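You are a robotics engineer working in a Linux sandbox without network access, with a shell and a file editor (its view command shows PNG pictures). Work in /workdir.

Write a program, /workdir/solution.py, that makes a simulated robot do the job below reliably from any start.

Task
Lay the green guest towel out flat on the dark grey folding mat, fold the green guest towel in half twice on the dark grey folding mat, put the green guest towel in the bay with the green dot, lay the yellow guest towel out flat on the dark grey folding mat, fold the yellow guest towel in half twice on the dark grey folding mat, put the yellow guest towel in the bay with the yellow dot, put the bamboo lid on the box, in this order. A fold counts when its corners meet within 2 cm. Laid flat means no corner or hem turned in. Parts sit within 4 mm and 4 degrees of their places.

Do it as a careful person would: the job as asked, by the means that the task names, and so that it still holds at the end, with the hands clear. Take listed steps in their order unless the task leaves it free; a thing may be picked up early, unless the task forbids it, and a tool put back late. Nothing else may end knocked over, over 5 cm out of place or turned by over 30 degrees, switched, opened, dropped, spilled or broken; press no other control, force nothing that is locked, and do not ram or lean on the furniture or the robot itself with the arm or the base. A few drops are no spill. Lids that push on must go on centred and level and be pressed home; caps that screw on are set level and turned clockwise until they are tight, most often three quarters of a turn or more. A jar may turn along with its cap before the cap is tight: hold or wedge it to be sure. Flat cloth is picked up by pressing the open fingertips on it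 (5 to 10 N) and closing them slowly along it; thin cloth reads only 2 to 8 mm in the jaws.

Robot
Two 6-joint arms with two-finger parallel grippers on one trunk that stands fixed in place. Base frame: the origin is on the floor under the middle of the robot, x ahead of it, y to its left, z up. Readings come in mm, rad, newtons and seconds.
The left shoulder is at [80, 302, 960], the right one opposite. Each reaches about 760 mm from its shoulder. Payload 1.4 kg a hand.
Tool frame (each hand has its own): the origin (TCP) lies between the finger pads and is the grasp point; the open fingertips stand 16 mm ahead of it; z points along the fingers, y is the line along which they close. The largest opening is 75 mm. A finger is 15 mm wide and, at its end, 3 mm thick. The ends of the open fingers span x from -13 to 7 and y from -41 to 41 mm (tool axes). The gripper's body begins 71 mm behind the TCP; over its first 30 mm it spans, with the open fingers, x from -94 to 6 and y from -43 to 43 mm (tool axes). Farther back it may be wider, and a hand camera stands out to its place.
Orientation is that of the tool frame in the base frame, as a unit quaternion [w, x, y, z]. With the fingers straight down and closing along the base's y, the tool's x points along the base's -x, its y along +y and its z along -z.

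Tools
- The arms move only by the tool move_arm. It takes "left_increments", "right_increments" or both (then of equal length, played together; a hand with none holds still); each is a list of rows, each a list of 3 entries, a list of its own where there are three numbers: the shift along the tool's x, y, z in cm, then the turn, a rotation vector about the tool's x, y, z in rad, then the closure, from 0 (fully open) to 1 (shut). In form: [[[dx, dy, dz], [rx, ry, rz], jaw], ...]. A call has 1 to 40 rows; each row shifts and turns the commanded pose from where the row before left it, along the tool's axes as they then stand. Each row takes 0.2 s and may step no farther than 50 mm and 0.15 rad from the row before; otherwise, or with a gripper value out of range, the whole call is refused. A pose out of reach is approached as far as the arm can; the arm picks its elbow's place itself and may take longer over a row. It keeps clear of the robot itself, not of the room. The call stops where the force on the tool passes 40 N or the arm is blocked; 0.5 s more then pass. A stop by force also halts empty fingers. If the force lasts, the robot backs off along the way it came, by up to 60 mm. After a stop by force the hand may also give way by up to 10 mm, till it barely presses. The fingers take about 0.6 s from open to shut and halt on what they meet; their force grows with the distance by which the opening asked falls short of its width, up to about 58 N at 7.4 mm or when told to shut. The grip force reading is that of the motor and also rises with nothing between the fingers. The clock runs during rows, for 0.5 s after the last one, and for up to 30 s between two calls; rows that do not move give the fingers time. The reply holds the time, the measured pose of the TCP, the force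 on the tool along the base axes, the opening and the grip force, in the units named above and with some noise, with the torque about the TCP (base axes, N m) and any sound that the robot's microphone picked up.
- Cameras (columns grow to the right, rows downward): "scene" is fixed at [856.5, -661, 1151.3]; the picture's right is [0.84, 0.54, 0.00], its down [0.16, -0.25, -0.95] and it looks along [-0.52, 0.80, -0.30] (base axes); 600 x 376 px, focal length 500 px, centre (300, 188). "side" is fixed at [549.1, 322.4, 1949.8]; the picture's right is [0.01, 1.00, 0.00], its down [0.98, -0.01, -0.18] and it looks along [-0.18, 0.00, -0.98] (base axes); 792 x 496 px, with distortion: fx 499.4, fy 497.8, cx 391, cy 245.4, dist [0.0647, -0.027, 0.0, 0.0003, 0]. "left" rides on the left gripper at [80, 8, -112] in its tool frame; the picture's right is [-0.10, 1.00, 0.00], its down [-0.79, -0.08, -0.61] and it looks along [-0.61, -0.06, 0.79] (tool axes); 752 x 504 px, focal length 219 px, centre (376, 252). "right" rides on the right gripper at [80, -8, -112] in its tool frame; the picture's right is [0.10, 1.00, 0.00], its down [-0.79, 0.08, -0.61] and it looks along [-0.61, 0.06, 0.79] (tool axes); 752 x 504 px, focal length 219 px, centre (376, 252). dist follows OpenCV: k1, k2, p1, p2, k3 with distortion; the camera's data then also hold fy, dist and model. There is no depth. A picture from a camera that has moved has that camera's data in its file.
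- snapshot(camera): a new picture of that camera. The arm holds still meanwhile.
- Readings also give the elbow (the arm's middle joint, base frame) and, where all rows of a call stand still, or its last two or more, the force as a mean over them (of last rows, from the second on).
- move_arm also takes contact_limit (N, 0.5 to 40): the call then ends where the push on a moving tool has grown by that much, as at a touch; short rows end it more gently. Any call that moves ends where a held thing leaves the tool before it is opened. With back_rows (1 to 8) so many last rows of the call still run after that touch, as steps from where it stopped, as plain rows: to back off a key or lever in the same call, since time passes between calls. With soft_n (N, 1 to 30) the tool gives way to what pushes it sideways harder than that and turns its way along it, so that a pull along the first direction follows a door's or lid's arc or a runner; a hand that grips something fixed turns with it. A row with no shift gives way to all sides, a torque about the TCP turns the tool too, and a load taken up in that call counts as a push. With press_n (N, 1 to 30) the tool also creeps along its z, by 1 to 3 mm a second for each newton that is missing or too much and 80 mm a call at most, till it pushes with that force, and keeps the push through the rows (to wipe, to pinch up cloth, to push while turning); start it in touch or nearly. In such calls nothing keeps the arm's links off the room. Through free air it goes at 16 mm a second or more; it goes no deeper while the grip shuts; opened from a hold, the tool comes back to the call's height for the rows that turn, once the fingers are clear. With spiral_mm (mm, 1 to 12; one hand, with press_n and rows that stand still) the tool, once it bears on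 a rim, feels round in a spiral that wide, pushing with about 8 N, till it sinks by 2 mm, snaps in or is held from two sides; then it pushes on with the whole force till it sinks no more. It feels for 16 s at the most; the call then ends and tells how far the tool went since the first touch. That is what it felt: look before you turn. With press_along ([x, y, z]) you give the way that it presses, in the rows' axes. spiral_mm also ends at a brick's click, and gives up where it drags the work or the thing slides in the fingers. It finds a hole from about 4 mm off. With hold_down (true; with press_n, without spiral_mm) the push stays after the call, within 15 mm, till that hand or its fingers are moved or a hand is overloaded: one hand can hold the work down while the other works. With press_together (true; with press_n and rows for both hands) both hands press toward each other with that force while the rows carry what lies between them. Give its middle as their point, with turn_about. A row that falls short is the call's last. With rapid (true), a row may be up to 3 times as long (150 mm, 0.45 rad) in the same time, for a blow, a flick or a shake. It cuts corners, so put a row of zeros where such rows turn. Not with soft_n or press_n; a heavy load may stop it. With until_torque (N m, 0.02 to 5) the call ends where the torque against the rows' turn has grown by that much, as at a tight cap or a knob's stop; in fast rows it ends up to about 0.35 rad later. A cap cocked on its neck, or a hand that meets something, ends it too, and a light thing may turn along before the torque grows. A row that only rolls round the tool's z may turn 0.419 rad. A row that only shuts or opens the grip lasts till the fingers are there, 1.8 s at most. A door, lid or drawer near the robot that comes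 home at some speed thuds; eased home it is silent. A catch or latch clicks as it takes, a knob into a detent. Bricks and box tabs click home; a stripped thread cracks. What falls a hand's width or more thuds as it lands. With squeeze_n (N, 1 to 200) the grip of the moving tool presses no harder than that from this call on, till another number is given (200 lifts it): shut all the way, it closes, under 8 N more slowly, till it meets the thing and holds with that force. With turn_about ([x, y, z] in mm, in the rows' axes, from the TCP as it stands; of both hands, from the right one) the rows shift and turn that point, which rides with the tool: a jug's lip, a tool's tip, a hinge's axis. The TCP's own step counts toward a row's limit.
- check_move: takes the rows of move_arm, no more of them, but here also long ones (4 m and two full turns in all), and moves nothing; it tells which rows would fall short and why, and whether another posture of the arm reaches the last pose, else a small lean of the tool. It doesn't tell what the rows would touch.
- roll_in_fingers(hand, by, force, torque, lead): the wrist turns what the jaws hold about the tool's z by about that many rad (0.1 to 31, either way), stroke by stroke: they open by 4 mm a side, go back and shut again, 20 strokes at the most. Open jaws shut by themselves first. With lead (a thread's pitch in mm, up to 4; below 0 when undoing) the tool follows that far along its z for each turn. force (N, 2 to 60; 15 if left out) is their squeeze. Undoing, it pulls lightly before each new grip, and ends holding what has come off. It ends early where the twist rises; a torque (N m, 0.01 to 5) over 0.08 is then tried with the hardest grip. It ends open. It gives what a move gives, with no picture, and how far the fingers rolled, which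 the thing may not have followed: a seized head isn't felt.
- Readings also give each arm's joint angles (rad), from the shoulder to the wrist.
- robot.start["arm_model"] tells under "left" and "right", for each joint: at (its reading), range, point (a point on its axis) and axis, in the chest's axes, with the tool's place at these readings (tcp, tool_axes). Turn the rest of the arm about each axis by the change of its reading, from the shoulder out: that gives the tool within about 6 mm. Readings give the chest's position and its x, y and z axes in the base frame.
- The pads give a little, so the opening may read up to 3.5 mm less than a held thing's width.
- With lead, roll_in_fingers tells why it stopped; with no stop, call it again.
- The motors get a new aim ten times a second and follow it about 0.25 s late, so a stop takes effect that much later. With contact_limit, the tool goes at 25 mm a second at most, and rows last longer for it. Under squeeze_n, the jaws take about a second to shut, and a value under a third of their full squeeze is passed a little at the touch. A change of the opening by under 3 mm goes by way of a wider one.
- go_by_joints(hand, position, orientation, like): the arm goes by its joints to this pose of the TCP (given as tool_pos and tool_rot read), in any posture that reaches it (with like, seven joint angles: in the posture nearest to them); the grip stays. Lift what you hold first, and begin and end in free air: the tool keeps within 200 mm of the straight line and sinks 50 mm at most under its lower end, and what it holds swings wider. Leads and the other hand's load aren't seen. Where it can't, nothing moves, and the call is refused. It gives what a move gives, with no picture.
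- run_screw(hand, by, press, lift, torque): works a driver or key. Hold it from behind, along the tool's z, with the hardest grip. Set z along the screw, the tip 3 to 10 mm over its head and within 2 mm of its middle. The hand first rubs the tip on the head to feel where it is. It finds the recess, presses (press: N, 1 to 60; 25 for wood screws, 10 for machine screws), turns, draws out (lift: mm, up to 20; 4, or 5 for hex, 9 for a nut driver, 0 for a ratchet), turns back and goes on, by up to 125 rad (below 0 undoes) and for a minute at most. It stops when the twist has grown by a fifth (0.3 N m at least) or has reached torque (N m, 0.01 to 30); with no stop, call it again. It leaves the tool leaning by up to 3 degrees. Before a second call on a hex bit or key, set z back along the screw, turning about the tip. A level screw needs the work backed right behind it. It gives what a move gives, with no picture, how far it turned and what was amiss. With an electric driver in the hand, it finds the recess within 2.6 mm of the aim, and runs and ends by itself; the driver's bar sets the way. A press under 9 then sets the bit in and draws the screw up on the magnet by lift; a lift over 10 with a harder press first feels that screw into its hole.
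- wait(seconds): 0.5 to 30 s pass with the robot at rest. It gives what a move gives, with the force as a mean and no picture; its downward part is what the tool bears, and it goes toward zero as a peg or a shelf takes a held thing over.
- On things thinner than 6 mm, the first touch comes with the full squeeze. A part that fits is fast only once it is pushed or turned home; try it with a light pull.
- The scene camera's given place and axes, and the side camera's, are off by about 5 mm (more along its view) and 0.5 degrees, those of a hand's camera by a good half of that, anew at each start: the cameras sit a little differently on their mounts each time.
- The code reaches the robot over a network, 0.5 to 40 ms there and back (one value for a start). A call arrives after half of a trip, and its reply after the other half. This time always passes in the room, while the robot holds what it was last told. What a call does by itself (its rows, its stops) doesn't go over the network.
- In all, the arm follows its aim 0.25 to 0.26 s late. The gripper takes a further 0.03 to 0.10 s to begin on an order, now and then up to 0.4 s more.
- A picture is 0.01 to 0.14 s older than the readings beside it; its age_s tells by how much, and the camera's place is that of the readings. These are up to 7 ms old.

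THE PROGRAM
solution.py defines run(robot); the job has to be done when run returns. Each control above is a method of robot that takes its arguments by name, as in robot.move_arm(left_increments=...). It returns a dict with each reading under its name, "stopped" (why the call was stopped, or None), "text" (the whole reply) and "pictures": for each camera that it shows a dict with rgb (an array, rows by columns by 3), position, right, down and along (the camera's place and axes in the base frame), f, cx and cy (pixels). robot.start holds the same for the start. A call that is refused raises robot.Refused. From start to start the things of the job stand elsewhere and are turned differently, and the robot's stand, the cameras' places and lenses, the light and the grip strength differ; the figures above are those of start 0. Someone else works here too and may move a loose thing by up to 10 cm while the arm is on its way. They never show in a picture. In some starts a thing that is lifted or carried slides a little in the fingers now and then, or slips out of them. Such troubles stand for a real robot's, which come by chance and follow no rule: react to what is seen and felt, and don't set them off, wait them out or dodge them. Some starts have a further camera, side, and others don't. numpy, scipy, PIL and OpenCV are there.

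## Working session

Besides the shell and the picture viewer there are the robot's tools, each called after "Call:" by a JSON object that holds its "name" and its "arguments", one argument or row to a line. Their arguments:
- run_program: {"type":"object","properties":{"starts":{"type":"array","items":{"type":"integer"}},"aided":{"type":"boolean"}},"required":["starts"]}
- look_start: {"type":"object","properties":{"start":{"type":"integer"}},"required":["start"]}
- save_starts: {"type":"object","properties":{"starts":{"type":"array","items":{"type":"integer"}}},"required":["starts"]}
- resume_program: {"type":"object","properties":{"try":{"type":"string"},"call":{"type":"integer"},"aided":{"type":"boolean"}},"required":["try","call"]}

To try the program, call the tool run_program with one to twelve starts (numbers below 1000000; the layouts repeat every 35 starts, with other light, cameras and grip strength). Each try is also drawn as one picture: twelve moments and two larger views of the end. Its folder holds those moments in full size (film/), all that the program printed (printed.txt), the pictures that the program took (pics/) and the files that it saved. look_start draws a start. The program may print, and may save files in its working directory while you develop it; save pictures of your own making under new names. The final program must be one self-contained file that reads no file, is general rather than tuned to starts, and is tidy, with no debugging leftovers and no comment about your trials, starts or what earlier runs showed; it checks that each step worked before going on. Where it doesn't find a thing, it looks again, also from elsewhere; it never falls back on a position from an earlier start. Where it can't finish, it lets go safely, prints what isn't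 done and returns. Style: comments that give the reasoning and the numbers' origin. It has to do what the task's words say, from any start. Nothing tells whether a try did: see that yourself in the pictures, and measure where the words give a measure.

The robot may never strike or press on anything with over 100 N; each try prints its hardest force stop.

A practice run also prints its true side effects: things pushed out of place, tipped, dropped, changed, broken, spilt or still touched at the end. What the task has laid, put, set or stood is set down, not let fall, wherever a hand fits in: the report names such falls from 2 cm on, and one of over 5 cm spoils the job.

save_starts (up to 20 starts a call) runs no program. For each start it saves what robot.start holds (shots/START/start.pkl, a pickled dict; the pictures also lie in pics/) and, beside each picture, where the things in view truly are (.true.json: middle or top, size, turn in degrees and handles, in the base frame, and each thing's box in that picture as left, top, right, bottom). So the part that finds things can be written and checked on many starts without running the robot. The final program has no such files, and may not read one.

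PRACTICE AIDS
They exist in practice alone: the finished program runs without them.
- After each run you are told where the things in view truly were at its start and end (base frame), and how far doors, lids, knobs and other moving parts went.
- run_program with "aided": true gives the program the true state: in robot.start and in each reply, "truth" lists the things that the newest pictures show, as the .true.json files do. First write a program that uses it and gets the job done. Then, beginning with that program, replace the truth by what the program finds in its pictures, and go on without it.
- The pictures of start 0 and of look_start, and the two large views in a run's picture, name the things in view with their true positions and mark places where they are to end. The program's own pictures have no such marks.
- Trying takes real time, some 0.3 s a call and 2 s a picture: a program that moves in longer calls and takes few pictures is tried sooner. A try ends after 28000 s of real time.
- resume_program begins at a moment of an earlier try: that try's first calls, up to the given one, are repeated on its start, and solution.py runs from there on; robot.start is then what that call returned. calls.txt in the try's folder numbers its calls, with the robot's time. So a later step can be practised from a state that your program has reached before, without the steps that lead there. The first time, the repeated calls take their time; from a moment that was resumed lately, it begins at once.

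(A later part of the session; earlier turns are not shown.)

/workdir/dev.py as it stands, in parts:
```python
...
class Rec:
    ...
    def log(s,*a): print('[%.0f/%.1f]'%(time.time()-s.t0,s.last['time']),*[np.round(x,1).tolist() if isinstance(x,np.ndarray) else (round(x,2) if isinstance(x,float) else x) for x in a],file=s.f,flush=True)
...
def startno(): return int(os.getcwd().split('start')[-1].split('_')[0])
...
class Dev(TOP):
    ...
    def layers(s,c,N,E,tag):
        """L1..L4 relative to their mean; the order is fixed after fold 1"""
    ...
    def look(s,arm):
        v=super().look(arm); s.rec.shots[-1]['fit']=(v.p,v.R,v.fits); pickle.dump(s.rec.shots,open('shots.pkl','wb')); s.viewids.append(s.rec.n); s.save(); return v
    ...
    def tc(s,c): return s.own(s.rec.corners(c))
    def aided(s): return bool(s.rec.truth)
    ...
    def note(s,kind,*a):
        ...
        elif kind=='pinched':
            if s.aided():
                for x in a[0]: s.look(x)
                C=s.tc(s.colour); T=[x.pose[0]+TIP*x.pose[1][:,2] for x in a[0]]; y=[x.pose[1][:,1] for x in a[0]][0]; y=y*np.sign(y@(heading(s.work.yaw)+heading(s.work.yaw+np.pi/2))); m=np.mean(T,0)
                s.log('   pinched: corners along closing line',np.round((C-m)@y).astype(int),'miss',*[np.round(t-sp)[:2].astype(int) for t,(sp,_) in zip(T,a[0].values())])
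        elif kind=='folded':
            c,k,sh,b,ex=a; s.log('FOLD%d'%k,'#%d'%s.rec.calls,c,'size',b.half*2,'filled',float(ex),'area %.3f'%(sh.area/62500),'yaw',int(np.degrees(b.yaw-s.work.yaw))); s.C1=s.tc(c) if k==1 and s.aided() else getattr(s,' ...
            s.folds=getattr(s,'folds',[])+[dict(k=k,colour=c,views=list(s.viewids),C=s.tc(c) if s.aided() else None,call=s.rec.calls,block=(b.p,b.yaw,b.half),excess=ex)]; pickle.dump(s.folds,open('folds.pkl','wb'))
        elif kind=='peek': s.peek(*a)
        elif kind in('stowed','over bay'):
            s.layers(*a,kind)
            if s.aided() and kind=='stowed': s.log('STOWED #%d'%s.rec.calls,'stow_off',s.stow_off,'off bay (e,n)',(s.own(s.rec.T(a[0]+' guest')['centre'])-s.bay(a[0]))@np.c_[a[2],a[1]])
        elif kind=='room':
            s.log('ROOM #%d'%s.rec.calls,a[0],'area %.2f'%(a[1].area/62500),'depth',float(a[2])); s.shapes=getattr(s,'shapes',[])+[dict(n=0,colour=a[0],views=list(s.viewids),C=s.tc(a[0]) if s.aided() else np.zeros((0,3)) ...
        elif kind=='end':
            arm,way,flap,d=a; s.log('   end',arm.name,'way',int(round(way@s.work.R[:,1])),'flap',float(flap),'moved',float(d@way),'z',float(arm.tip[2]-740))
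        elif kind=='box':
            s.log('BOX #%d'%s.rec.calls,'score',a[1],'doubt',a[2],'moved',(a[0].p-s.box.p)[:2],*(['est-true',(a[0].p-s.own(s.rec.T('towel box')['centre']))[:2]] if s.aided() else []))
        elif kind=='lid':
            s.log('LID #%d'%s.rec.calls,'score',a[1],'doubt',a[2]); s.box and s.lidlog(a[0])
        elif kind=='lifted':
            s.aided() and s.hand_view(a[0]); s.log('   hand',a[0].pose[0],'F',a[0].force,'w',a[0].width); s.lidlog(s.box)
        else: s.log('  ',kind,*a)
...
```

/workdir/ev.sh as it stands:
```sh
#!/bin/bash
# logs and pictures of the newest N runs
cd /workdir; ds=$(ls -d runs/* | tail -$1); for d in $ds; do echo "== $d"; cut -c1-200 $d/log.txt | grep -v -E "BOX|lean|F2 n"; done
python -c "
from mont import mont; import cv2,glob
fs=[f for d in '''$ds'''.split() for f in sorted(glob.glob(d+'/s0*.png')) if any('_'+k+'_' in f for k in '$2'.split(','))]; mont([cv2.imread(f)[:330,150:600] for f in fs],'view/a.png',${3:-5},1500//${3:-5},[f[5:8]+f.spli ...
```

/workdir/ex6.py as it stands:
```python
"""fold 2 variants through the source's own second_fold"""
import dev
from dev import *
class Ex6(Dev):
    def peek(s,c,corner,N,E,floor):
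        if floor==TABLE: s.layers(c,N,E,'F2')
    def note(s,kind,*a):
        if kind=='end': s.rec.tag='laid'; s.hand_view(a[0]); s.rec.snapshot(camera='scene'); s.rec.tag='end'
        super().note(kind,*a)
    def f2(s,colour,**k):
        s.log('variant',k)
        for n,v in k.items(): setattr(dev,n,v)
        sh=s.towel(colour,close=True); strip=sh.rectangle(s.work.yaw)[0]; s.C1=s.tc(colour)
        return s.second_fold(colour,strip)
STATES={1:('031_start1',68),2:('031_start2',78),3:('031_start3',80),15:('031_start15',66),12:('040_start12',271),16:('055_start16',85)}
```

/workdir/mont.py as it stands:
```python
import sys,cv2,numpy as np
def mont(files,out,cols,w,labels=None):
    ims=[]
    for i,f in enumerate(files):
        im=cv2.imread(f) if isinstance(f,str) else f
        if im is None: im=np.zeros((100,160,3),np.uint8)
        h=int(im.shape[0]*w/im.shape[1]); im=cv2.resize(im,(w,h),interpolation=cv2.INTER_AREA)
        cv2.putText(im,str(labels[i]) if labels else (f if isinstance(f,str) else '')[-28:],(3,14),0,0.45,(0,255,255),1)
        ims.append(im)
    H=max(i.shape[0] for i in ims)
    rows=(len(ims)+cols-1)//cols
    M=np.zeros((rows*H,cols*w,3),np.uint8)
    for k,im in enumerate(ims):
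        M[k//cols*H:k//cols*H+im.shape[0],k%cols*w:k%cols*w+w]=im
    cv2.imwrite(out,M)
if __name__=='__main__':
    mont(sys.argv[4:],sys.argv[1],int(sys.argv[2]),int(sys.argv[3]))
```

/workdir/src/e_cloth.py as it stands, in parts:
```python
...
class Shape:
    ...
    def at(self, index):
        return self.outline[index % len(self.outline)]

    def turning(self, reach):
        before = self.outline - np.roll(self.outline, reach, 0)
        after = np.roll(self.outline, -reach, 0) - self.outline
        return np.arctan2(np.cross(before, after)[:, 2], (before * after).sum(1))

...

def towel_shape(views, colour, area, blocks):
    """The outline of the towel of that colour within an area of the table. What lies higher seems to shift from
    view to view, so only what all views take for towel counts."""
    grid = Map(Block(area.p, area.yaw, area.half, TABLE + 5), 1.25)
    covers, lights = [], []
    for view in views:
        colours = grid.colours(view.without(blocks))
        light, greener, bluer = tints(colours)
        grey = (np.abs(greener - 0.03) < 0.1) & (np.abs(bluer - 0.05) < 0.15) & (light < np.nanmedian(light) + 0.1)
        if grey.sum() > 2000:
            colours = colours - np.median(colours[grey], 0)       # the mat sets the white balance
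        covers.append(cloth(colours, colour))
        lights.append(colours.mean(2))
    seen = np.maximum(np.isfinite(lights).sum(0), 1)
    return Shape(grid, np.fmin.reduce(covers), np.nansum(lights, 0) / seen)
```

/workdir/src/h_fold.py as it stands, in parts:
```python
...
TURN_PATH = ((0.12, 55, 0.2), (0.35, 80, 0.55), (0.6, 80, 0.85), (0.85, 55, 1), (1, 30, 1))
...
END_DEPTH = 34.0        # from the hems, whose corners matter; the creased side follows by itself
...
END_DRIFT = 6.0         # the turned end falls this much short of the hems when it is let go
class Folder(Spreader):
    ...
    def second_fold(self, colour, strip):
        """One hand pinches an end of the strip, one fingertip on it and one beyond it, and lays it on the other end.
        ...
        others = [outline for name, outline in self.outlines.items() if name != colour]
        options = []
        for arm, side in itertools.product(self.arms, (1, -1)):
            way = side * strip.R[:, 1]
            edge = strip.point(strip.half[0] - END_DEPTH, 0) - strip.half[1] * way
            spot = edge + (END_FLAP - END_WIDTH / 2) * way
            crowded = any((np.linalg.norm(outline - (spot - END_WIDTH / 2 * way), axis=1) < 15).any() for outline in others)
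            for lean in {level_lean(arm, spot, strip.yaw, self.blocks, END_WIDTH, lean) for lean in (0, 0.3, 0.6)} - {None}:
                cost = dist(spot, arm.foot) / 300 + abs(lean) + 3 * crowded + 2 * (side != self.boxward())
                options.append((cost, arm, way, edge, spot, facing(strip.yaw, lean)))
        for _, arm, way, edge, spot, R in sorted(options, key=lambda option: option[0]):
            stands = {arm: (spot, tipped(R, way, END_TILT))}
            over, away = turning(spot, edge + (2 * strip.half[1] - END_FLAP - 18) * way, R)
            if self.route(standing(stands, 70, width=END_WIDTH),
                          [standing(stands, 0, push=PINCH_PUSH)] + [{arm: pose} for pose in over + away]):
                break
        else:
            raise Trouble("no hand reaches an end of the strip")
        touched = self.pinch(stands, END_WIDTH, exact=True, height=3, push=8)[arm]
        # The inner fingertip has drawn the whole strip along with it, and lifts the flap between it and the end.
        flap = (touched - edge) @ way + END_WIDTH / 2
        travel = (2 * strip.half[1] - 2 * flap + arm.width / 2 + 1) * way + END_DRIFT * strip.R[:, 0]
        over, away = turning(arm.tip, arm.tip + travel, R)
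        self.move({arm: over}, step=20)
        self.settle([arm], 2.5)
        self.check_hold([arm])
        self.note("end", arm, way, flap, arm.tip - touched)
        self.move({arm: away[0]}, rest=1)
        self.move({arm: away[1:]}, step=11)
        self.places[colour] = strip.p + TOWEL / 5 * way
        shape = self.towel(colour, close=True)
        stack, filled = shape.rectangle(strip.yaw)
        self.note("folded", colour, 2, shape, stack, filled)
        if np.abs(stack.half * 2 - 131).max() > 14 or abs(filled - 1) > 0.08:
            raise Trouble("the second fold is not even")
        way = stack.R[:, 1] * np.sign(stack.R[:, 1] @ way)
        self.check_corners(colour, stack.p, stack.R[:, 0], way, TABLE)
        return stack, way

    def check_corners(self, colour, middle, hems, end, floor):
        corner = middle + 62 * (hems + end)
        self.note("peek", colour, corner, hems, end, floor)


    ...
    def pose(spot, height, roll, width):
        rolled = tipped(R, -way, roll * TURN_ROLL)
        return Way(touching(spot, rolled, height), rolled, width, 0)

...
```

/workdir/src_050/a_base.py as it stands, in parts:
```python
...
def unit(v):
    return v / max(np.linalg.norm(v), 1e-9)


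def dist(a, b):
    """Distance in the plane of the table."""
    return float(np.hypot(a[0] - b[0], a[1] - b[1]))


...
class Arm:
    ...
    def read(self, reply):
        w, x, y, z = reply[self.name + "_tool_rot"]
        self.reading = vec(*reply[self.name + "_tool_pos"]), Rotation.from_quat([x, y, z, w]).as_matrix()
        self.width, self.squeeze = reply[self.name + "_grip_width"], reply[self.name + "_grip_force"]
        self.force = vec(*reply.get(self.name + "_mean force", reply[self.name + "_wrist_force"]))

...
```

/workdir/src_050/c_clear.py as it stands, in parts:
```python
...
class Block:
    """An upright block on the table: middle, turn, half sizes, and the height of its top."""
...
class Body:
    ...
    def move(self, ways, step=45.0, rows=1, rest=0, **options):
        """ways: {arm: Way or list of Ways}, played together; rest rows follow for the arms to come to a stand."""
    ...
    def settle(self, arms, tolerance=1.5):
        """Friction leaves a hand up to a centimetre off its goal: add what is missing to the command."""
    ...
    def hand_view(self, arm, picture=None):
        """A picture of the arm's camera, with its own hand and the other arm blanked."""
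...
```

View /workdir/view/a.png

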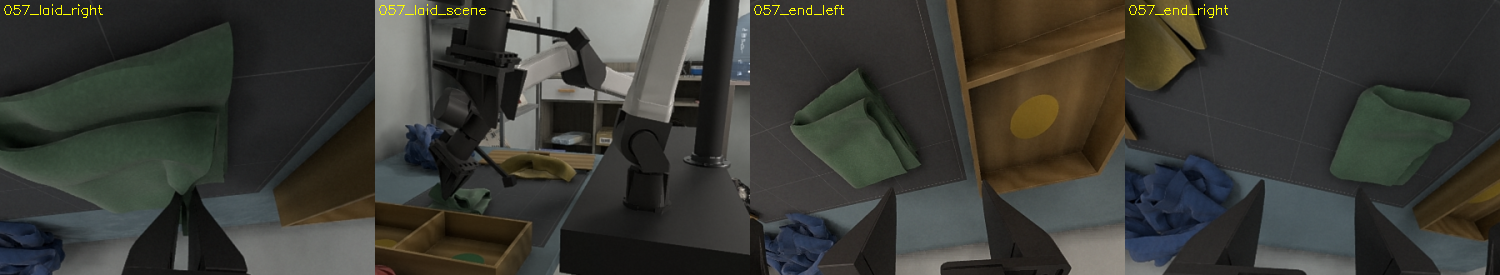

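```bash
cd /workdir; python - <<'EOF'
def sub(f,a,b,n=1):
    s=open(f).read(); assert s.count(a)>=1,(f,a); open(f,'w').write(s.replace(a,b) if n==0 else s.replace(a,b,n))
f='src/h_fold.py'; s=open(f).read()
i=s.index("        travel = (2 * strip.half[1]"); j=s.index("        self.settle([arm], 2.5)")
s=s[:i]+'''        start, hems = arm.tip, strip.R[:, 0]
        end = start + (2 * strip.half[1] - 2 * flap + arm.width / 2 + 1) * way
        self.note("stage", "pinched", arm, way, hems)
        self.move({arm: turning(start, end, R)[0][:-2]}, step=20, rest=1)
        # The pull has also swung the strip a little: see where the hems of the resting end have got to.
        resting = self.outer_corner(colour, self.look(arm), end + flap * way + END_DEPTH * hems, way + hems)
        self.note("stage", "top", arm, way, hems, resting, end)
        end = end + ((resting - end) @ hems - END_DEPTH + END_DRIFT) * hems
        over, away = turning(start, end, R)
        self.move({arm: over[-2:]}, step=20)
'''+s[j:]
s=s.replace('''    def check_corners(''','''    def outer_corner(self, colour, view, near, outward):
        """The corner of the towel's outline that points outward near that place; the place itself if none is seen."""
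        with contextlib.suppress(Trouble):
            shape = towel_shape([view], colour, Block(near, self.work.yaw, (130, 130), TABLE), self.blocks, 10)
            for corner in shape.corners:
                if dist(corner.tip, near) < 30 and corner.inward @ unit(outward) < -0.85 and not corner.hidden:
                    return corner.tip
        return near

    def check_corners(''')
s=s.replace("cost = dist(spot, arm.foot) / 300 + abs(lean)","cost = dist(strip.p + 30 * way, arm.foot) / 300 + abs(lean)")
s=s.replace('''        self.note("end", arm, way, flap, arm.tip - touched)
''','''        self.note("end", arm, way, flap, arm.tip - touched)
        self.note("stage", "laid", arm, way, hems)
''')
s=s.replace('''        self.note("folded", colour, 2, shape, stack, filled)
''','''        self.note("folded", colour, 2, shape, stack, filled)
        self.note("layers", colour, hems, way, "F2")
''')
open(f,'w').write(s)
sub('src/e_cloth.py','def towel_shape(views, colour, area, blocks):','def towel_shape(views, colour, area, blocks, height=5.0):')
sub('src/e_cloth.py','area.half, TABLE + 5), 1.25)','area.half, TABLE + height), 1.25)')
f='dev.py'
sub(f,"        if floor==TABLE: s.layers(c,N,E,'F2')\n","")
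sub(f,"        elif kind=='peek': s.peek(*a)\n","""        elif kind=='peek': s.peek(*a)
        elif kind=='layers': s.layers(*a)
        elif kind=='stage':
            if s.aided() and getattr(s,'trace',0): s.rec.tag=a[0]; a[0]=='top' or s.hand_view(a[1]); s.rec.tag='end'
            if s.aided() and (getattr(s,'trace',0) or a[0]=='top'):
                tag,arm,E,N=a[:4]; A=s.C1; e=(A-A.mean(0))@E; o=sorted([k for k in range(4) if e[k]>0],key=lambda k:A[k,2])+sorted([k for k in range(4) if e[k]<=0],key=lambda k:-A[k,2])
                C=s.tc(s.colour)[o]; D=C-arm.tip; F=np.c_[E,N,UP]
                s.log('  ',tag.ljust(8),'tip',np.round((arm.tip-at(A.mean(0),740))@F).astype(int),'lean %.2f'%(arm.pose[1][:,2]@N),'e',np.round(D@E).astype(int),'n',np.round(D@N).astype(int),'z',C[:,2].astype(int)-740,*(['seen-true',np.round((a[4]-C[:2].mean(0))@F[:,:2]),'seen-end',np.round((a[4]-a[5])@F[:,:2])] if tag=='top' else []))
""")
sub('ex6.py',"        if floor==TABLE: s.layers(c,N,E,'F2')\n","        pass\n    trace=1\n")
sub('ex6.py',"        if kind=='end': s.rec.tag='laid'; s.hand_view(a[0]); s.rec.snapshot(camera='scene'); s.rec.tag='end'\n","")
sub('ex6.py',"        return s.second_fold(colour,strip)","        try: return s.second_fold(colour,strip)\n        except Trouble as t: s.log(t)")
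EOF
cat > solution.py <<'EOF'
import sys; sys.path.insert(0,'/workdir')
from ex6 import *
def run(robot):
    st=startno(); s=Ex6(robot,STATES[st]); s.rec.quiet=st!=16
    s.f2('yellow' if st==12 else 'green',END_DEPTH=45,END_DRIFT=0,TURN_PATH=((0.12,60,0.5),(0.35,95,1.5),(0.55,100,2.1),(0.75,78,2.0),(0.95,45,1.5),(1,30,1)))
EOF
```

```text
(no output)
```

Call:
{"name": "resume_program", "arguments": {
  "try": "055_start16",
  "call": 85,
  "aided": true
}}

```text
start 16: the program ran to its end; ended at 136 s after 28 calls; force stops 0; side effects: none; picture: runs/058_start16/film.png
truly, at the start (base frame, mm): green guest towel middle [482.0, -7.0, 758.0], its own corners [[488.0, 44.0, 743.0], [410.0, 9.0, 743.0], [466.0, -117.0, 743.0], [609.0, 56.0, 769.0]], 41% lying open; dark grey folding mat top [465.0, -145.0, 740.0], turned -90.0 degrees; bay with the green dot top [385.0, 215.0, 746.0], turned -90.0 degrees; yellow guest towel middle [455.0, -296.0, 755.0], its own corners [[509.0, -290.0, 743.0], [410.0, -348.0, 743.0], [443.0, -226.0, 749.0], [566.0, -202.0, 743.0]], 43% lying open; bay with the yellow dot top [555.0, 215.0, 746.0], turned -90.0 degrees; bamboo lid middle [454.0, -482.0, 758.0], turned -93.0 degrees; bamboo towel box middle [470.0, 215.0, 767.0], turned -90.0 degrees
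truly, at the end (base frame, mm): green guest towel middle [429.0, 17.0, 753.0], its own corners [[475.0, 87.0, 746.0], [486.0, 61.0, 767.0], [489.0, 84.0, 755.0], [486.0, 87.0, 751.0]], 28% lying open; dark grey folding mat top [465.0, -145.0, 740.0], turned -90.0 degrees; bay with the green dot top [385.0, 215.0, 746.0], turned -90.0 degrees; yellow guest towel middle [455.0, -296.0, 755.0], its own corners [[509.0, -290.0, 743.0], [410.0, -348.0, 743.0], [443.0, -226.0, 749.0], [566.0, -202.0, 743.0]], 43% lying open; bay with the yellow dot top [555.0, 215.0, 746.0], turned -90.0 degrees; bamboo lid middle [454.0, -482.0, 758.0], turned -93.0 degrees; bamboo towel box middle [470.0, 215.0, 767.0], turned -90.0 degrees
```

Call:
{"name": "resume_program", "arguments": {
  "try": "031_start2",
  "call": 78,
  "aided": true
}}

```text
start 2: the program ran to its end; ended at 146 s after 28 calls; force stops 0; side effects: none; picture: runs/059_start2/film.png
truly, at the start (base frame, mm): green guest towel middle [463.0, 152.0, 756.0], its own corners [[463.0, 207.0, 743.0], [392.0, 158.0, 743.0], [470.0, 22.0, 747.0], [580.0, 229.0, 777.0]], 44% lying open; dark grey folding mat top [415.0, 5.0, 740.0], turned -90.0 degrees; bay with the green dot top [335.0, 365.0, 746.0], turned -90.0 degrees; yellow guest towel middle [385.0, -138.0, 754.0], its own corners [[426.0, -129.0, 743.0], [338.0, -201.0, 743.0], [366.0, -108.0, 772.0], [508.0, -44.0, 743.0]], 49% lying open; bay with the yellow dot top [505.0, 365.0, 746.0], turned -90.0 degrees; bamboo lid middle [404.0, -323.0, 758.0], turned -85.0 degrees; bamboo towel box middle [420.0, 365.0, 767.0], turned -90.0 degrees
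truly, at the end (base frame, mm): green guest towel middle [459.0, 111.0, 753.0], its own corners [[512.0, 177.0, 746.0], [510.0, 165.0, 766.0], [512.0, 185.0, 760.0], [522.0, 174.0, 750.0]], 26% lying open; dark grey folding mat top [415.0, 5.0, 740.0], turned -90.0 degrees; bay with the green dot top [335.0, 365.0, 746.0], turned -90.0 degrees; yellow guest towel middle [377.0, -187.0, 760.0], its own corners [[442.0, -122.0, 752.0], [434.0, -220.0, 742.0], [426.0, -108.0, 756.0], [267.0, -135.0, 743.0]], 33% lying open; bay with the yellow dot top [505.0, 365.0, 746.0], turned -90.0 degrees; bamboo lid middle [404.0, -323.0, 758.0], turned -85.0 degrees; bamboo towel box middle [420.0, 365.0, 767.0], turned -90.0 degrees; blue t-shirt middle [727.0, -228.0, 780.0], its own corners (two of the hem, then the upper outer ends) [[738.0, -225.0, 789.0], [694.0, -366.0, 781.0], [739.0, -257.0, 840.0], [586.0, -131.0, 743.0]], the middle of its top edge [631.0, -216.0, 768.0], 15% lying open; red t-shirt middle [430.0, 628.0, 770.0], its own corners (two of the hem, then the upper outer ends) [[383.0, 793.0, 750.0], [447.0, 708.0, 810.0], [558.0, 671.0, 751.0], [331.0, 721.0, 782.0]], the middle of its top edge [493.0, 478.0, 752.0], 19% lying open
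```

```bash
cd /workdir; ./ev.sh 2 pinched,top,laid,end 5
```

```text
== runs/058_start16
[0/103.7] variant {'END_DEPTH': 45, 'END_DRIFT': 0, 'TURN_PATH': ((0.12, 60, 0.5), (0.35, 95, 1.5), (0.55, 100, 2.1), (0.75, 78, 2.0), (0.95, 45, 1.5), (1, 30, 1))}
[1/104.7] #87 L 2 [429, 84, 904] F [-3.3, 2.0, 0.2] w 74.9 0.0 R 2 [429, -146, 902] F [-0.4, -0.7, -1.0] w 74.7 0.1
[7/108.3] #92 L 9 [266, 363, 1003] F [-2.8, -1.4, -3.2] w 74.9 0.1 R 9 [437, -154, 830] F [0.0, -0.4, -0.3] w 55.7 0.1
[9/109.5] #94 R 2 [438, -152, 778] F [-2.3, -0.8, 0.8] w 55.7 0.0
[12/110.7] #95 R 3 [434, -156, 760] F [-1.0, -0.7, 9.3] w 55.7 0.0
[30/117.9] #96 R 8 [435, -154, 758] F [-1.0, -0.4, 6.8] w 8.6 49.2
[33/118.9] #97 R 2 [434, -152, 766] F [-0.6, 0.3, -0.8] w 8.5 49.4
[33/118.9]    pinch ('r', 8.5, 49.4)
[49/122.8] #99 R 16 [438, 12, 832] F [-3.7, -5.1, 0.7] w 4.0 60.2
[65/125.5] #101 R 9 [440, 56, 789] F [-3.9, -5.1, 0.6] w 3.8 60.4
[68/126.4] #102 R 1 [437, 58, 788] F [3.7, 4.4, -0.8] w 3.8 59.5
[68/126.4]    end right way 1 flap 35.11 moved 202.5 z 27.1
[75/128.1] #104 R 5 [440, 60, 792] F [-1.6, -1.4, 0.3] w 39.7 0.0
[80/131.1] #105 R 12 [441, 120, 863] F [-3.5, -2.8, -1.4] w 39.7 0.0
[82/133.3] #107 L 8 [413, 131, 903] F [-0.6, -0.8, -0.1] w 74.9 0.0 R 8 [416, -96, 897] F [1.1, 0.6, 1.0] w 74.7 0.0
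[87/135.6] #111 L 5 [344, 119, 1043] F [0.4, 0.3, 0.0] w 74.9 0.0 R 5 [362, -140, 1043] F [-1.1, -0.7, -1.1] w 74.7 0.1
[90/135.6] FOLD2 #113 green size [141.4, 131.7] filled 1.0 area 0.299 yaw 4
[90/135.6]    strip: L2-L1 [2, 9] L3-L4 [2, 9]
[90/135.6]    F2       e [0, 0, -3, -26] n [-5, 5, 9, 7] z [6, 11, 15, 27] XY 28 top 35
== runs/059_start2
[0/118.4] variant {'END_DEPTH': 45, 'END_DRIFT': 0, 'TURN_PATH': ((0.12, 60, 0.5), (0.35, 95, 1.5), (0.55, 100, 2.1), (0.75, 78, 2.0), (0.95, 45, 1.5), (1, 30, 1))}
[27/132.7]    pinch ('l', 6.8, 31.5)
[52/138.4]    end left way 1 flap 40.15 moved 179.45 z 28.48
[70/145.4] FOLD2 #106 green size [134.4, 129.1] filled 1.02 area 0.283 yaw 6
[70/145.4]    strip: L2-L1 [-3, 10] L3-L4 [4, 6]
[70/145.4]    F2       e [2, -2, 10, -10] n [-5, 5, -5, -7] z [6, 10, 20, 26] XY 20 top 44
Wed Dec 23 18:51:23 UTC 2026
```

View /workdir/view/a.png

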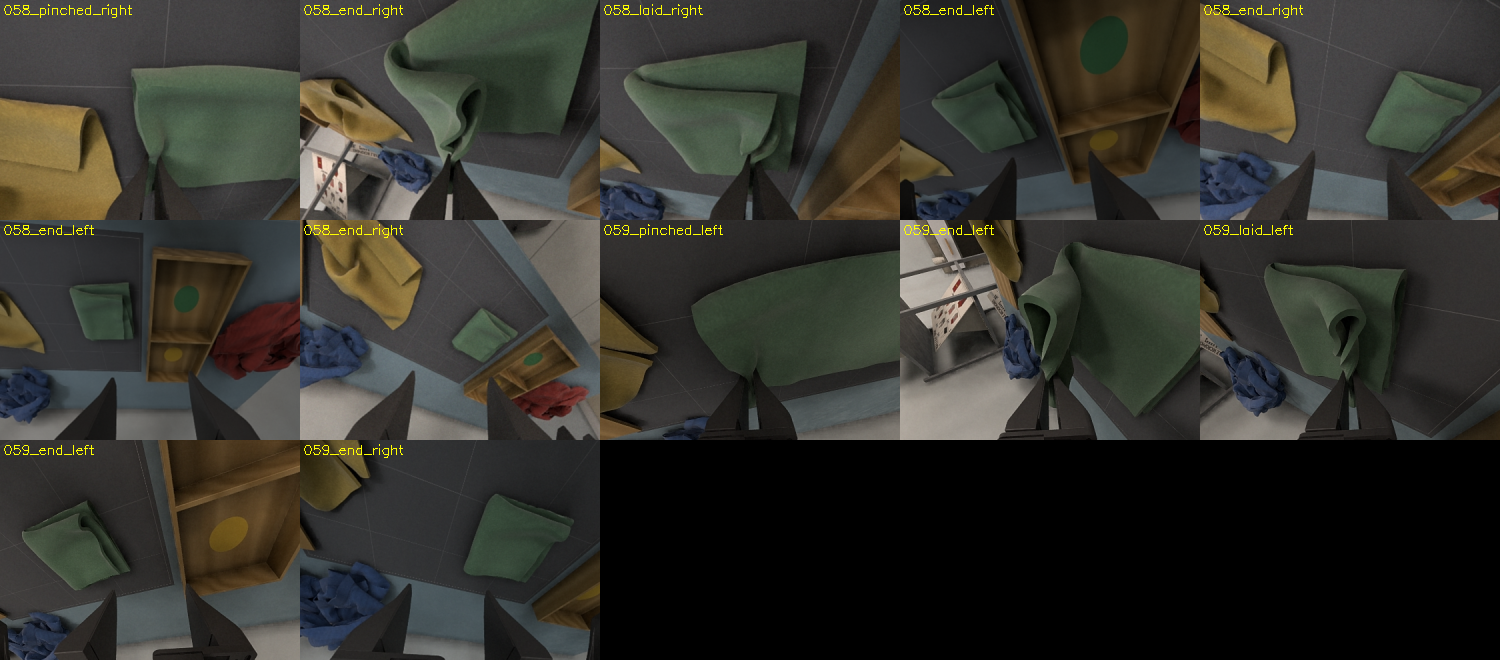

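```bash
cd /workdir; ls; wc -l src/*.py dev.py; cat solution.py; cat dev.py
```

```text
__pycache__
cz.py
cz1.py
dev.py
errfit.py
ev.sh
ex2.py
ex3.py
ex4.py
ex5.py
ex6.py
f1stat.py
f2.py
first.py
kin.py
loc.py
mc.py
mock.py
mont.py
pics
pv.sh
runs
seq.py
shots
show.py
solution.py
src
src_031
src_050
start0
summ.py
t1.py
t2.py
t3.py
t4.py
t5.py
t6.py
t_mat.py
top.py
tv.py
view
vis.py
   239 src/a_base.py
   205 src/b_cam.py
   235 src/c_clear.py
   123 src/d_find.py
   147 src/e_cloth.py
   175 src/f_look.py
   373 src/g_flat.py
   171 src/h_fold.py
   207 src/i_pack.py
    41 src/j_job.py
   143 dev.py
  2059 total
import sys; sys.path.insert(0,'/workdir')
from ex6 import *
def run(robot):
    st=startno(); s=Ex6(robot,STATES[st]); s.rec.quiet=st!=16
    s.f2('yellow' if st==12 else 'green',END_DEPTH=45,END_DRIFT=0,TURN_PATH=((0.12,60,0.5),(0.35,95,1.5),(0.55,100,2.1),(0.75,78,2.0),(0.95,45,1.5),(1,30,1)))
import time, pickle, glob, os
def load():
    src=''.join(open(f).read() for f in sorted(glob.glob('/workdir/src/*.py')))
    return src
import linecache; _s=load(); linecache.cache['src']=(len(_s),None,_s.splitlines(True),'src'); exec(compile(_s,'src','exec'),globals())
class Rec:
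    """wraps the robot: logs calls, saves pictures with the truth"""
    def __init__(s,robot):
        s._r=robot; s.start=robot.start; s.Refused=robot.Refused; s.f=open('log.txt','w'); s.t0=time.time(); s.last=robot.start; s.truth={}; s.n=0; s.tag=''; s.shots=[]; s.quiet=False
        s._t(robot.start)
    def _t(s,r):
        for t in r.get('truth') or []: s.truth[t['name']]=t
    def T(s,name): return [t for n,t in s.truth.items() if name in n][0]
    def corners(s,c='green'): return np.array(s.T(c+' guest')['own_corners'])
    def log(s,*a): print('[%.0f/%.1f]'%(time.time()-s.t0,s.last['time']),*[np.round(x,1).tolist() if isinstance(x,np.ndarray) else (round(x,2) if isinstance(x,float) else x) for x in a],file=s.f,flush=True)
    def tlog(s,c):
        t=s.T(c+' guest'); s.log('   truth',c,np.array(t['own_corners']).astype(int).tolist(),t['lies_open'],t['top_z'])
    def __getattr__(s,name):
        def f(**k):
            r=getattr(s._r,name)(**k); s._t(r); s.calls=getattr(s,'__dict__').get('calls',0)+1
            if name=='snapshot':
                c=k['camera']; P=r['pictures'][c]; s.n+=1; fn=f's{s.n:03d}_{s.tag}_{c}.png'
                cv2.imwrite(fn,np.asarray(P['rgb'])[...,::-1])
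                s.shots.append(dict(file=fn,cam=c,call=s.calls,pic={a:b for a,b in P.items() if a!='rgb'},truth=list(s.truth.values()),r={a:b for a,b in s.last.items() if a not in('pictures','truth','text','arm_model')}))
                pickle.dump(s.shots,open('shots.pkl','wb'))
            elif 'time' in r:
                s.last=r
                odd=[l[:150] for l in r['text'].split('\n') if any(w in l for w in('short','sound','heard','stopped'))]
                if odd or not s.quiet:
                    s.log('#%d'%s.calls,*[x for h in HANDS if h+'_increments' in k for x in(h[0].upper(),len(k[h+'_increments']),np.array(r[h+'_tool_pos']).round().astype(int),'F',np.array(r.get(h+'_mean force',r[h+'_wrist_force'])),'w',r[h+'_grip_width'],r[h+'_grip_force'])],*odd)
            return r
        return f
TOP=[c for c in (globals().get(n) for n in('Job','Packer','Folder','Spreader')) if c][0]
def startno(): return int(os.getcwd().split('start')[-1].split('_')[0])
def runno(): return int(os.getcwd().split('/')[-1][:3])
class Dev(TOP):
    def __init__(s,robot,state=None):
        s.rec=Rec(robot); s.rec.quiet=True; super().__init__(s.rec); s.log=s.rec.log; s.states={}; s.nshape=0; s.viewids=[]
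        if state:
            run,call=state; S=pickle.load(open(glob.glob('/workdir/runs/%s/states.pkl'%run)[0],'rb')); d=S[max(k for k in S if k<=call)]
            s.rec.calls=call; s.rec.truth={**d['truth'],**s.rec.truth}
            for a,(e,i) in zip(s.arms,d['arms']): a.errors,a.information=e,i; a.resync(); a.jaw=1. if a.width<20 else a.jaw
            for k in('mat','work','box','lid'): setattr(s,k,Block(*d[k]))
            s.places=d['places']
    @property
    def stow_off(s): return (5,20)[(startno()+(s.colour=='yellow'))%2]
    def layers(s,c,N,E,tag):
        """L1..L4 relative to their mean; the order is fixed after fold 1"""
        if not s.aided(): return
        C=s.tc(c)
        if tag=='F2' or not hasattr(s,'ord'):
            if hasattr(s,'C1'):
                A=s.C1; e=(A-A.mean(0))@E; fx=sorted([k for k in range(4) if e[k]>0],key=lambda k:A[k,2]); mv=sorted([k for k in range(4) if e[k]<=0],key=lambda k:-A[k,2]); s.ord=fx+mv
                if len(s.ord)==4: D=A[s.ord]; s.log('   strip: L2-L1',np.round([(D[1]-D[0])@E,(D[1]-D[0])@N]).astype(int),'L3-L4',np.round([-(D[2]-D[3])@E,(D[2]-D[3])@N]).astype(int))
            else: s.ord=list(np.argsort(C[:,2]))
        C=C[s.ord]; D=C-C[:2].mean(0)
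        s.log('  ',tag.ljust(8),'e',np.round(D@E).astype(int),'n',np.round(D@N).astype(int),'z',C[:,2].astype(int)-740,'XY',round(max(dist(a,b) for a in C for b in C)),'top',int(s.rec.T(c+' guest')['top_z'])-740)
    def peek(s,c,corner,N,E,floor):
        ids=[]
        for off in (-10*N-10*E,40*N+40*E):
            opts=[]
            for arm in s.arms:
                for t in np.arange(-1.2,1.3,0.3):
                    cam=at(corner+off,floor+200+20*(floor>TABLE)); yaw=arm.outward(cam)+t
                    try:
                        R=facing(yaw); R=arm.leaned(cam-R@Arm.CAMERA,R); p=cam-R@Arm.CAMERA; R=arm.leaned(p,R)
                    except Trouble: continue
                    opts.append((1-(-R[2,2])+0.05*abs(t)+dist(p,arm.foot)/3000+(p[0]<260),arm,p,R))
            _,arm,p,R=min(opts,key=lambda o:o[0]); s.rec.tag='peek'
            try: s.reach({arm:Way(p,R,OPEN,0)}); s.look(arm); ids.append(s.rec.n)
            except Trouble as t: s.log('peek',t)
        s.rec.tag=''
        s.peeks=getattr(s,'peeks',[])+[dict(views=ids,C=s.tc(c)[s.ord] if s.aided() else None,N=N,E=E,colour=c,corner=corner,floor=floor,call=s.rec.calls)]; pickle.dump(s.peeks,open('peeks.pkl','wb'))
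    def get_bearings(s): super().get_bearings(); s.report()
    def save(s):
        if s.lid:
            s.states[s.rec.calls]=dict(arms=[(a.errors,a.information) for a in s.arms],places=dict(s.places),truth=dict(s.rec.truth),**{k:(b.p,b.yaw,b.half,b.top) for k in('mat','work','box','lid') for b in [getattr(s,k)]})
            pickle.dump(s.states,open('states.pkl','wb'))
    def look(s,arm):
        v=super().look(arm); s.rec.shots[-1]['fit']=(v.p,v.R,v.fits); pickle.dump(s.rec.shots,open('shots.pkl','wb')); s.viewids.append(s.rec.n); s.save(); return v
    def towel(s,c,**k):
        s.viewids=[]; s.colour=c; return super().towel(c,**k)
    def own(s,p):
        """truth -> the program's frame"""
        m=s.rec.T('folding mat'); return (np.array(p,float)-m['top'])@rot(UP*np.radians(m['yaw']+90))@s.mat.R.T+s.mat.p
    def tc(s,c): return s.own(s.rec.corners(c))
    def aided(s): return bool(s.rec.truth)
    def report(s):
        if not s.aided(): return
        m=s.rec.T('folding mat'); out=['mat',s.mat.p[:2]-m['top'][:2],np.degrees(s.mat.yaw)-m['yaw']-90,'work',s.mat.local(s.work.p)[:2],round(np.degrees(s.work.yaw-s.mat.yaw))]
        for n,b in(('towel box',s.box),('lid',s.lid)):
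            t=s.rec.T(n); out+=[n,(b.p-s.own(t['centre']))[:2],wrap(np.degrees(b.yaw-s.mat.yaw)-t['yaw']+m['yaw'],180)]
        s.log(*out,'fits',[x['fit'][2] for x in s.rec.shots if 'fit' in x])
    def note(s,kind,*a):
        if kind=='shape':
            c,sh,tips=a; s.nshape+=1; s.colour=c; t=s.rec.T(c+' guest') if s.aided() else None
            C=s.tc(c) if t else np.zeros((0,3)); s.C=C
            s.log('SHAPE',s.nshape,'#%d'%s.rec.calls,c,'area %.2f'%(sh.area/62500),'whole' if sh.whole else 'PART',*(['open',t['lies_open'],'top',int(t['top_z'])] if t else []),*(['far-left-near-right',np.linalg.norm(q-np.roll(q,1,0),axis=1).astype(int),'diag',int(dist(q[0],q[2])),int(dist(q[1],q[3]))] if tips is not None and (q:=np.roll(tips,-int(np.argmax(s.work.local(tips)@vec(1,1,0))),0)) is not None else []),'at',s.work.local(sh.middle)[:2].astype(int))
            s.rec.f.flush(); s.shapes=getattr(s,'shapes',[])+[dict(n=s.nshape,colour=c,views=list(s.viewids),C=C,call=s.rec.calls,grips=[],truth=t,middle=sh.middle)]; pickle.dump(s.shapes,open('shapes.pkl','wb'))
        elif kind=='choice':
            s.shapes[-1]['grips']=a[1]; s.shapes[-1].setdefault('tried',[]).append(a); pickle.dump(s.shapes,open('shapes.pkl','wb'))
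            s.log('   choice',float(a[0]),*[('c' if k else 'h')+('%d:%d'%(d.argmin(),d.min()) if len(d) else '') for p,k in a[1] for d in [np.linalg.norm((s.C-p)[:,:2],axis=1)]])
        elif kind=='pinched':
            if s.aided():
                for x in a[0]: s.look(x)
                C=s.tc(s.colour); T=[x.pose[0]+TIP*x.pose[1][:,2] for x in a[0]]; y=[x.pose[1][:,1] for x in a[0]][0]; y=y*np.sign(y@(heading(s.work.yaw)+heading(s.work.yaw+np.pi/2))); m=np.mean(T,0)
                s.log('   pinched: corners along closing line',np.round((C-m)@y).astype(int),'miss',*[np.round(t-sp)[:2].astype(int) for t,(sp,_) in zip(T,a[0].values())])
        elif kind=='folded':
            c,k,sh,b,ex=a; s.log('FOLD%d'%k,'#%d'%s.rec.calls,c,'size',b.half*2,'filled',float(ex),'area %.3f'%(sh.area/62500),'yaw',int(np.degrees(b.yaw-s.work.yaw))); s.C1=s.tc(c) if k==1 and s.aided() else getattr(s,'C1',None); s.C1 is None and delattr(s,'C1')
            s.folds=getattr(s,'folds',[])+[dict(k=k,colour=c,views=list(s.viewids),C=s.tc(c) if s.aided() else None,call=s.rec.calls,block=(b.p,b.yaw,b.half),excess=ex)]; pickle.dump(s.folds,open('folds.pkl','wb'))
        elif kind=='peek': s.peek(*a)
        elif kind=='layers': s.layers(*a)
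        elif kind=='stage':
            if s.aided() and getattr(s,'trace',0): s.rec.tag=a[0]; a[0]=='top' or s.hand_view(a[1]); s.rec.tag='end'
            if s.aided() and (getattr(s,'trace',0) or a[0]=='top'):
                tag,arm,E,N=a[:4]; A=s.C1; e=(A-A.mean(0))@E; o=sorted([k for k in range(4) if e[k]>0],key=lambda k:A[k,2])+sorted([k for k in range(4) if e[k]<=0],key=lambda k:-A[k,2])
                C=s.tc(s.colour)[o]; D=C-arm.tip; F=np.c_[E,N,UP]
                s.log('  ',tag.ljust(8),'tip',np.round((arm.tip-at(A.mean(0),740))@F).astype(int),'lean %.2f'%(arm.pose[1][:,2]@N),'e',np.round(D@E).astype(int),'n',np.round(D@N).astype(int),'z',C[:,2].astype(int)-740,*(['seen-true',np.round((a[4]-C[:2].mean(0))@F[:,:2]),'seen-end',np.round((a[4]-a[5])@F[:,:2])] if tag=='top' else []))
        elif kind in('stowed','over bay'):
            s.layers(*a,kind)
            if s.aided() and kind=='stowed': s.log('STOWED #%d'%s.rec.calls,'stow_off',s.stow_off,'off bay (e,n)',(s.own(s.rec.T(a[0]+' guest')['centre'])-s.bay(a[0]))@np.c_[a[2],a[1]])
        elif kind=='room':
            s.log('ROOM #%d'%s.rec.calls,a[0],'area %.2f'%(a[1].area/62500),'depth',float(a[2])); s.shapes=getattr(s,'shapes',[])+[dict(n=0,colour=a[0],views=list(s.viewids),C=s.tc(a[0]) if s.aided() else np.zeros((0,3)),middle=a[1].middle,call=s.rec.calls,grips=[])]
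        elif kind=='end':
            arm,way,flap,d=a; s.log('   end',arm.name,'way',int(round(way@s.work.R[:,1])),'flap',float(flap),'moved',float(d@way),'z',float(arm.tip[2]-740))
        elif kind=='box':
            s.log('BOX #%d'%s.rec.calls,'score',a[1],'doubt',a[2],'moved',(a[0].p-s.box.p)[:2],*(['est-true',(a[0].p-s.own(s.rec.T('towel box')['centre']))[:2]] if s.aided() else []))
        elif kind=='lid':
            s.log('LID #%d'%s.rec.calls,'score',a[1],'doubt',a[2]); s.box and s.lidlog(a[0])
        elif kind=='lifted':
            s.aided() and s.hand_view(a[0]); s.log('   hand',a[0].pose[0],'F',a[0].force,'w',a[0].width); s.lidlog(s.box)
        else: s.log('  ',kind,*a)
    def lidlog(s,b):
        if s.aided():
            t=s.rec.T('lid'); x=s.rec.T('towel box'); m=s.rec.T('folding mat')
            s.log('   est-true',(b.p-s.own(t['centre']))[:2],wrap(np.degrees(b.yaw-s.mat.yaw)-t['yaw']+m['yaw'],180),'lid-box',np.subtract(t['centre'],x['centre'])[:2],wrap(t['yaw']-x['yaw'],180),'z',t['foot_top_z'],'tilt',t['tilt'],'box',np.subtract(x['centre'],m['top'])[:2])
    def pinch(s,stands,*a,**k):
        try: return super().pinch(stands,*a,**k)
        finally: s.log('   pinch',*[(x.name[0],x.width,s.reply[x.name+'_grip_force']) for x in stands])
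    def rel(s,n,c='green',tag=''):
        if not s.aided(): return
        C=s.tc(c); e=np.cross(UP,n); D=C-C.mean(0); t=s.rec.T(c+' guest')
        s.log('  ',tag,'n',np.round(D@n).astype(int),'e',np.round(D@e).astype(int),'z',C[:,2].astype(int)-740,'xy',round(max(dist(a,b) for a in C for b in C)),'3d',round(max(np.linalg.norm(a-b) for a in C for b in C)),t['lies_open'],int(t['top_z']))
```

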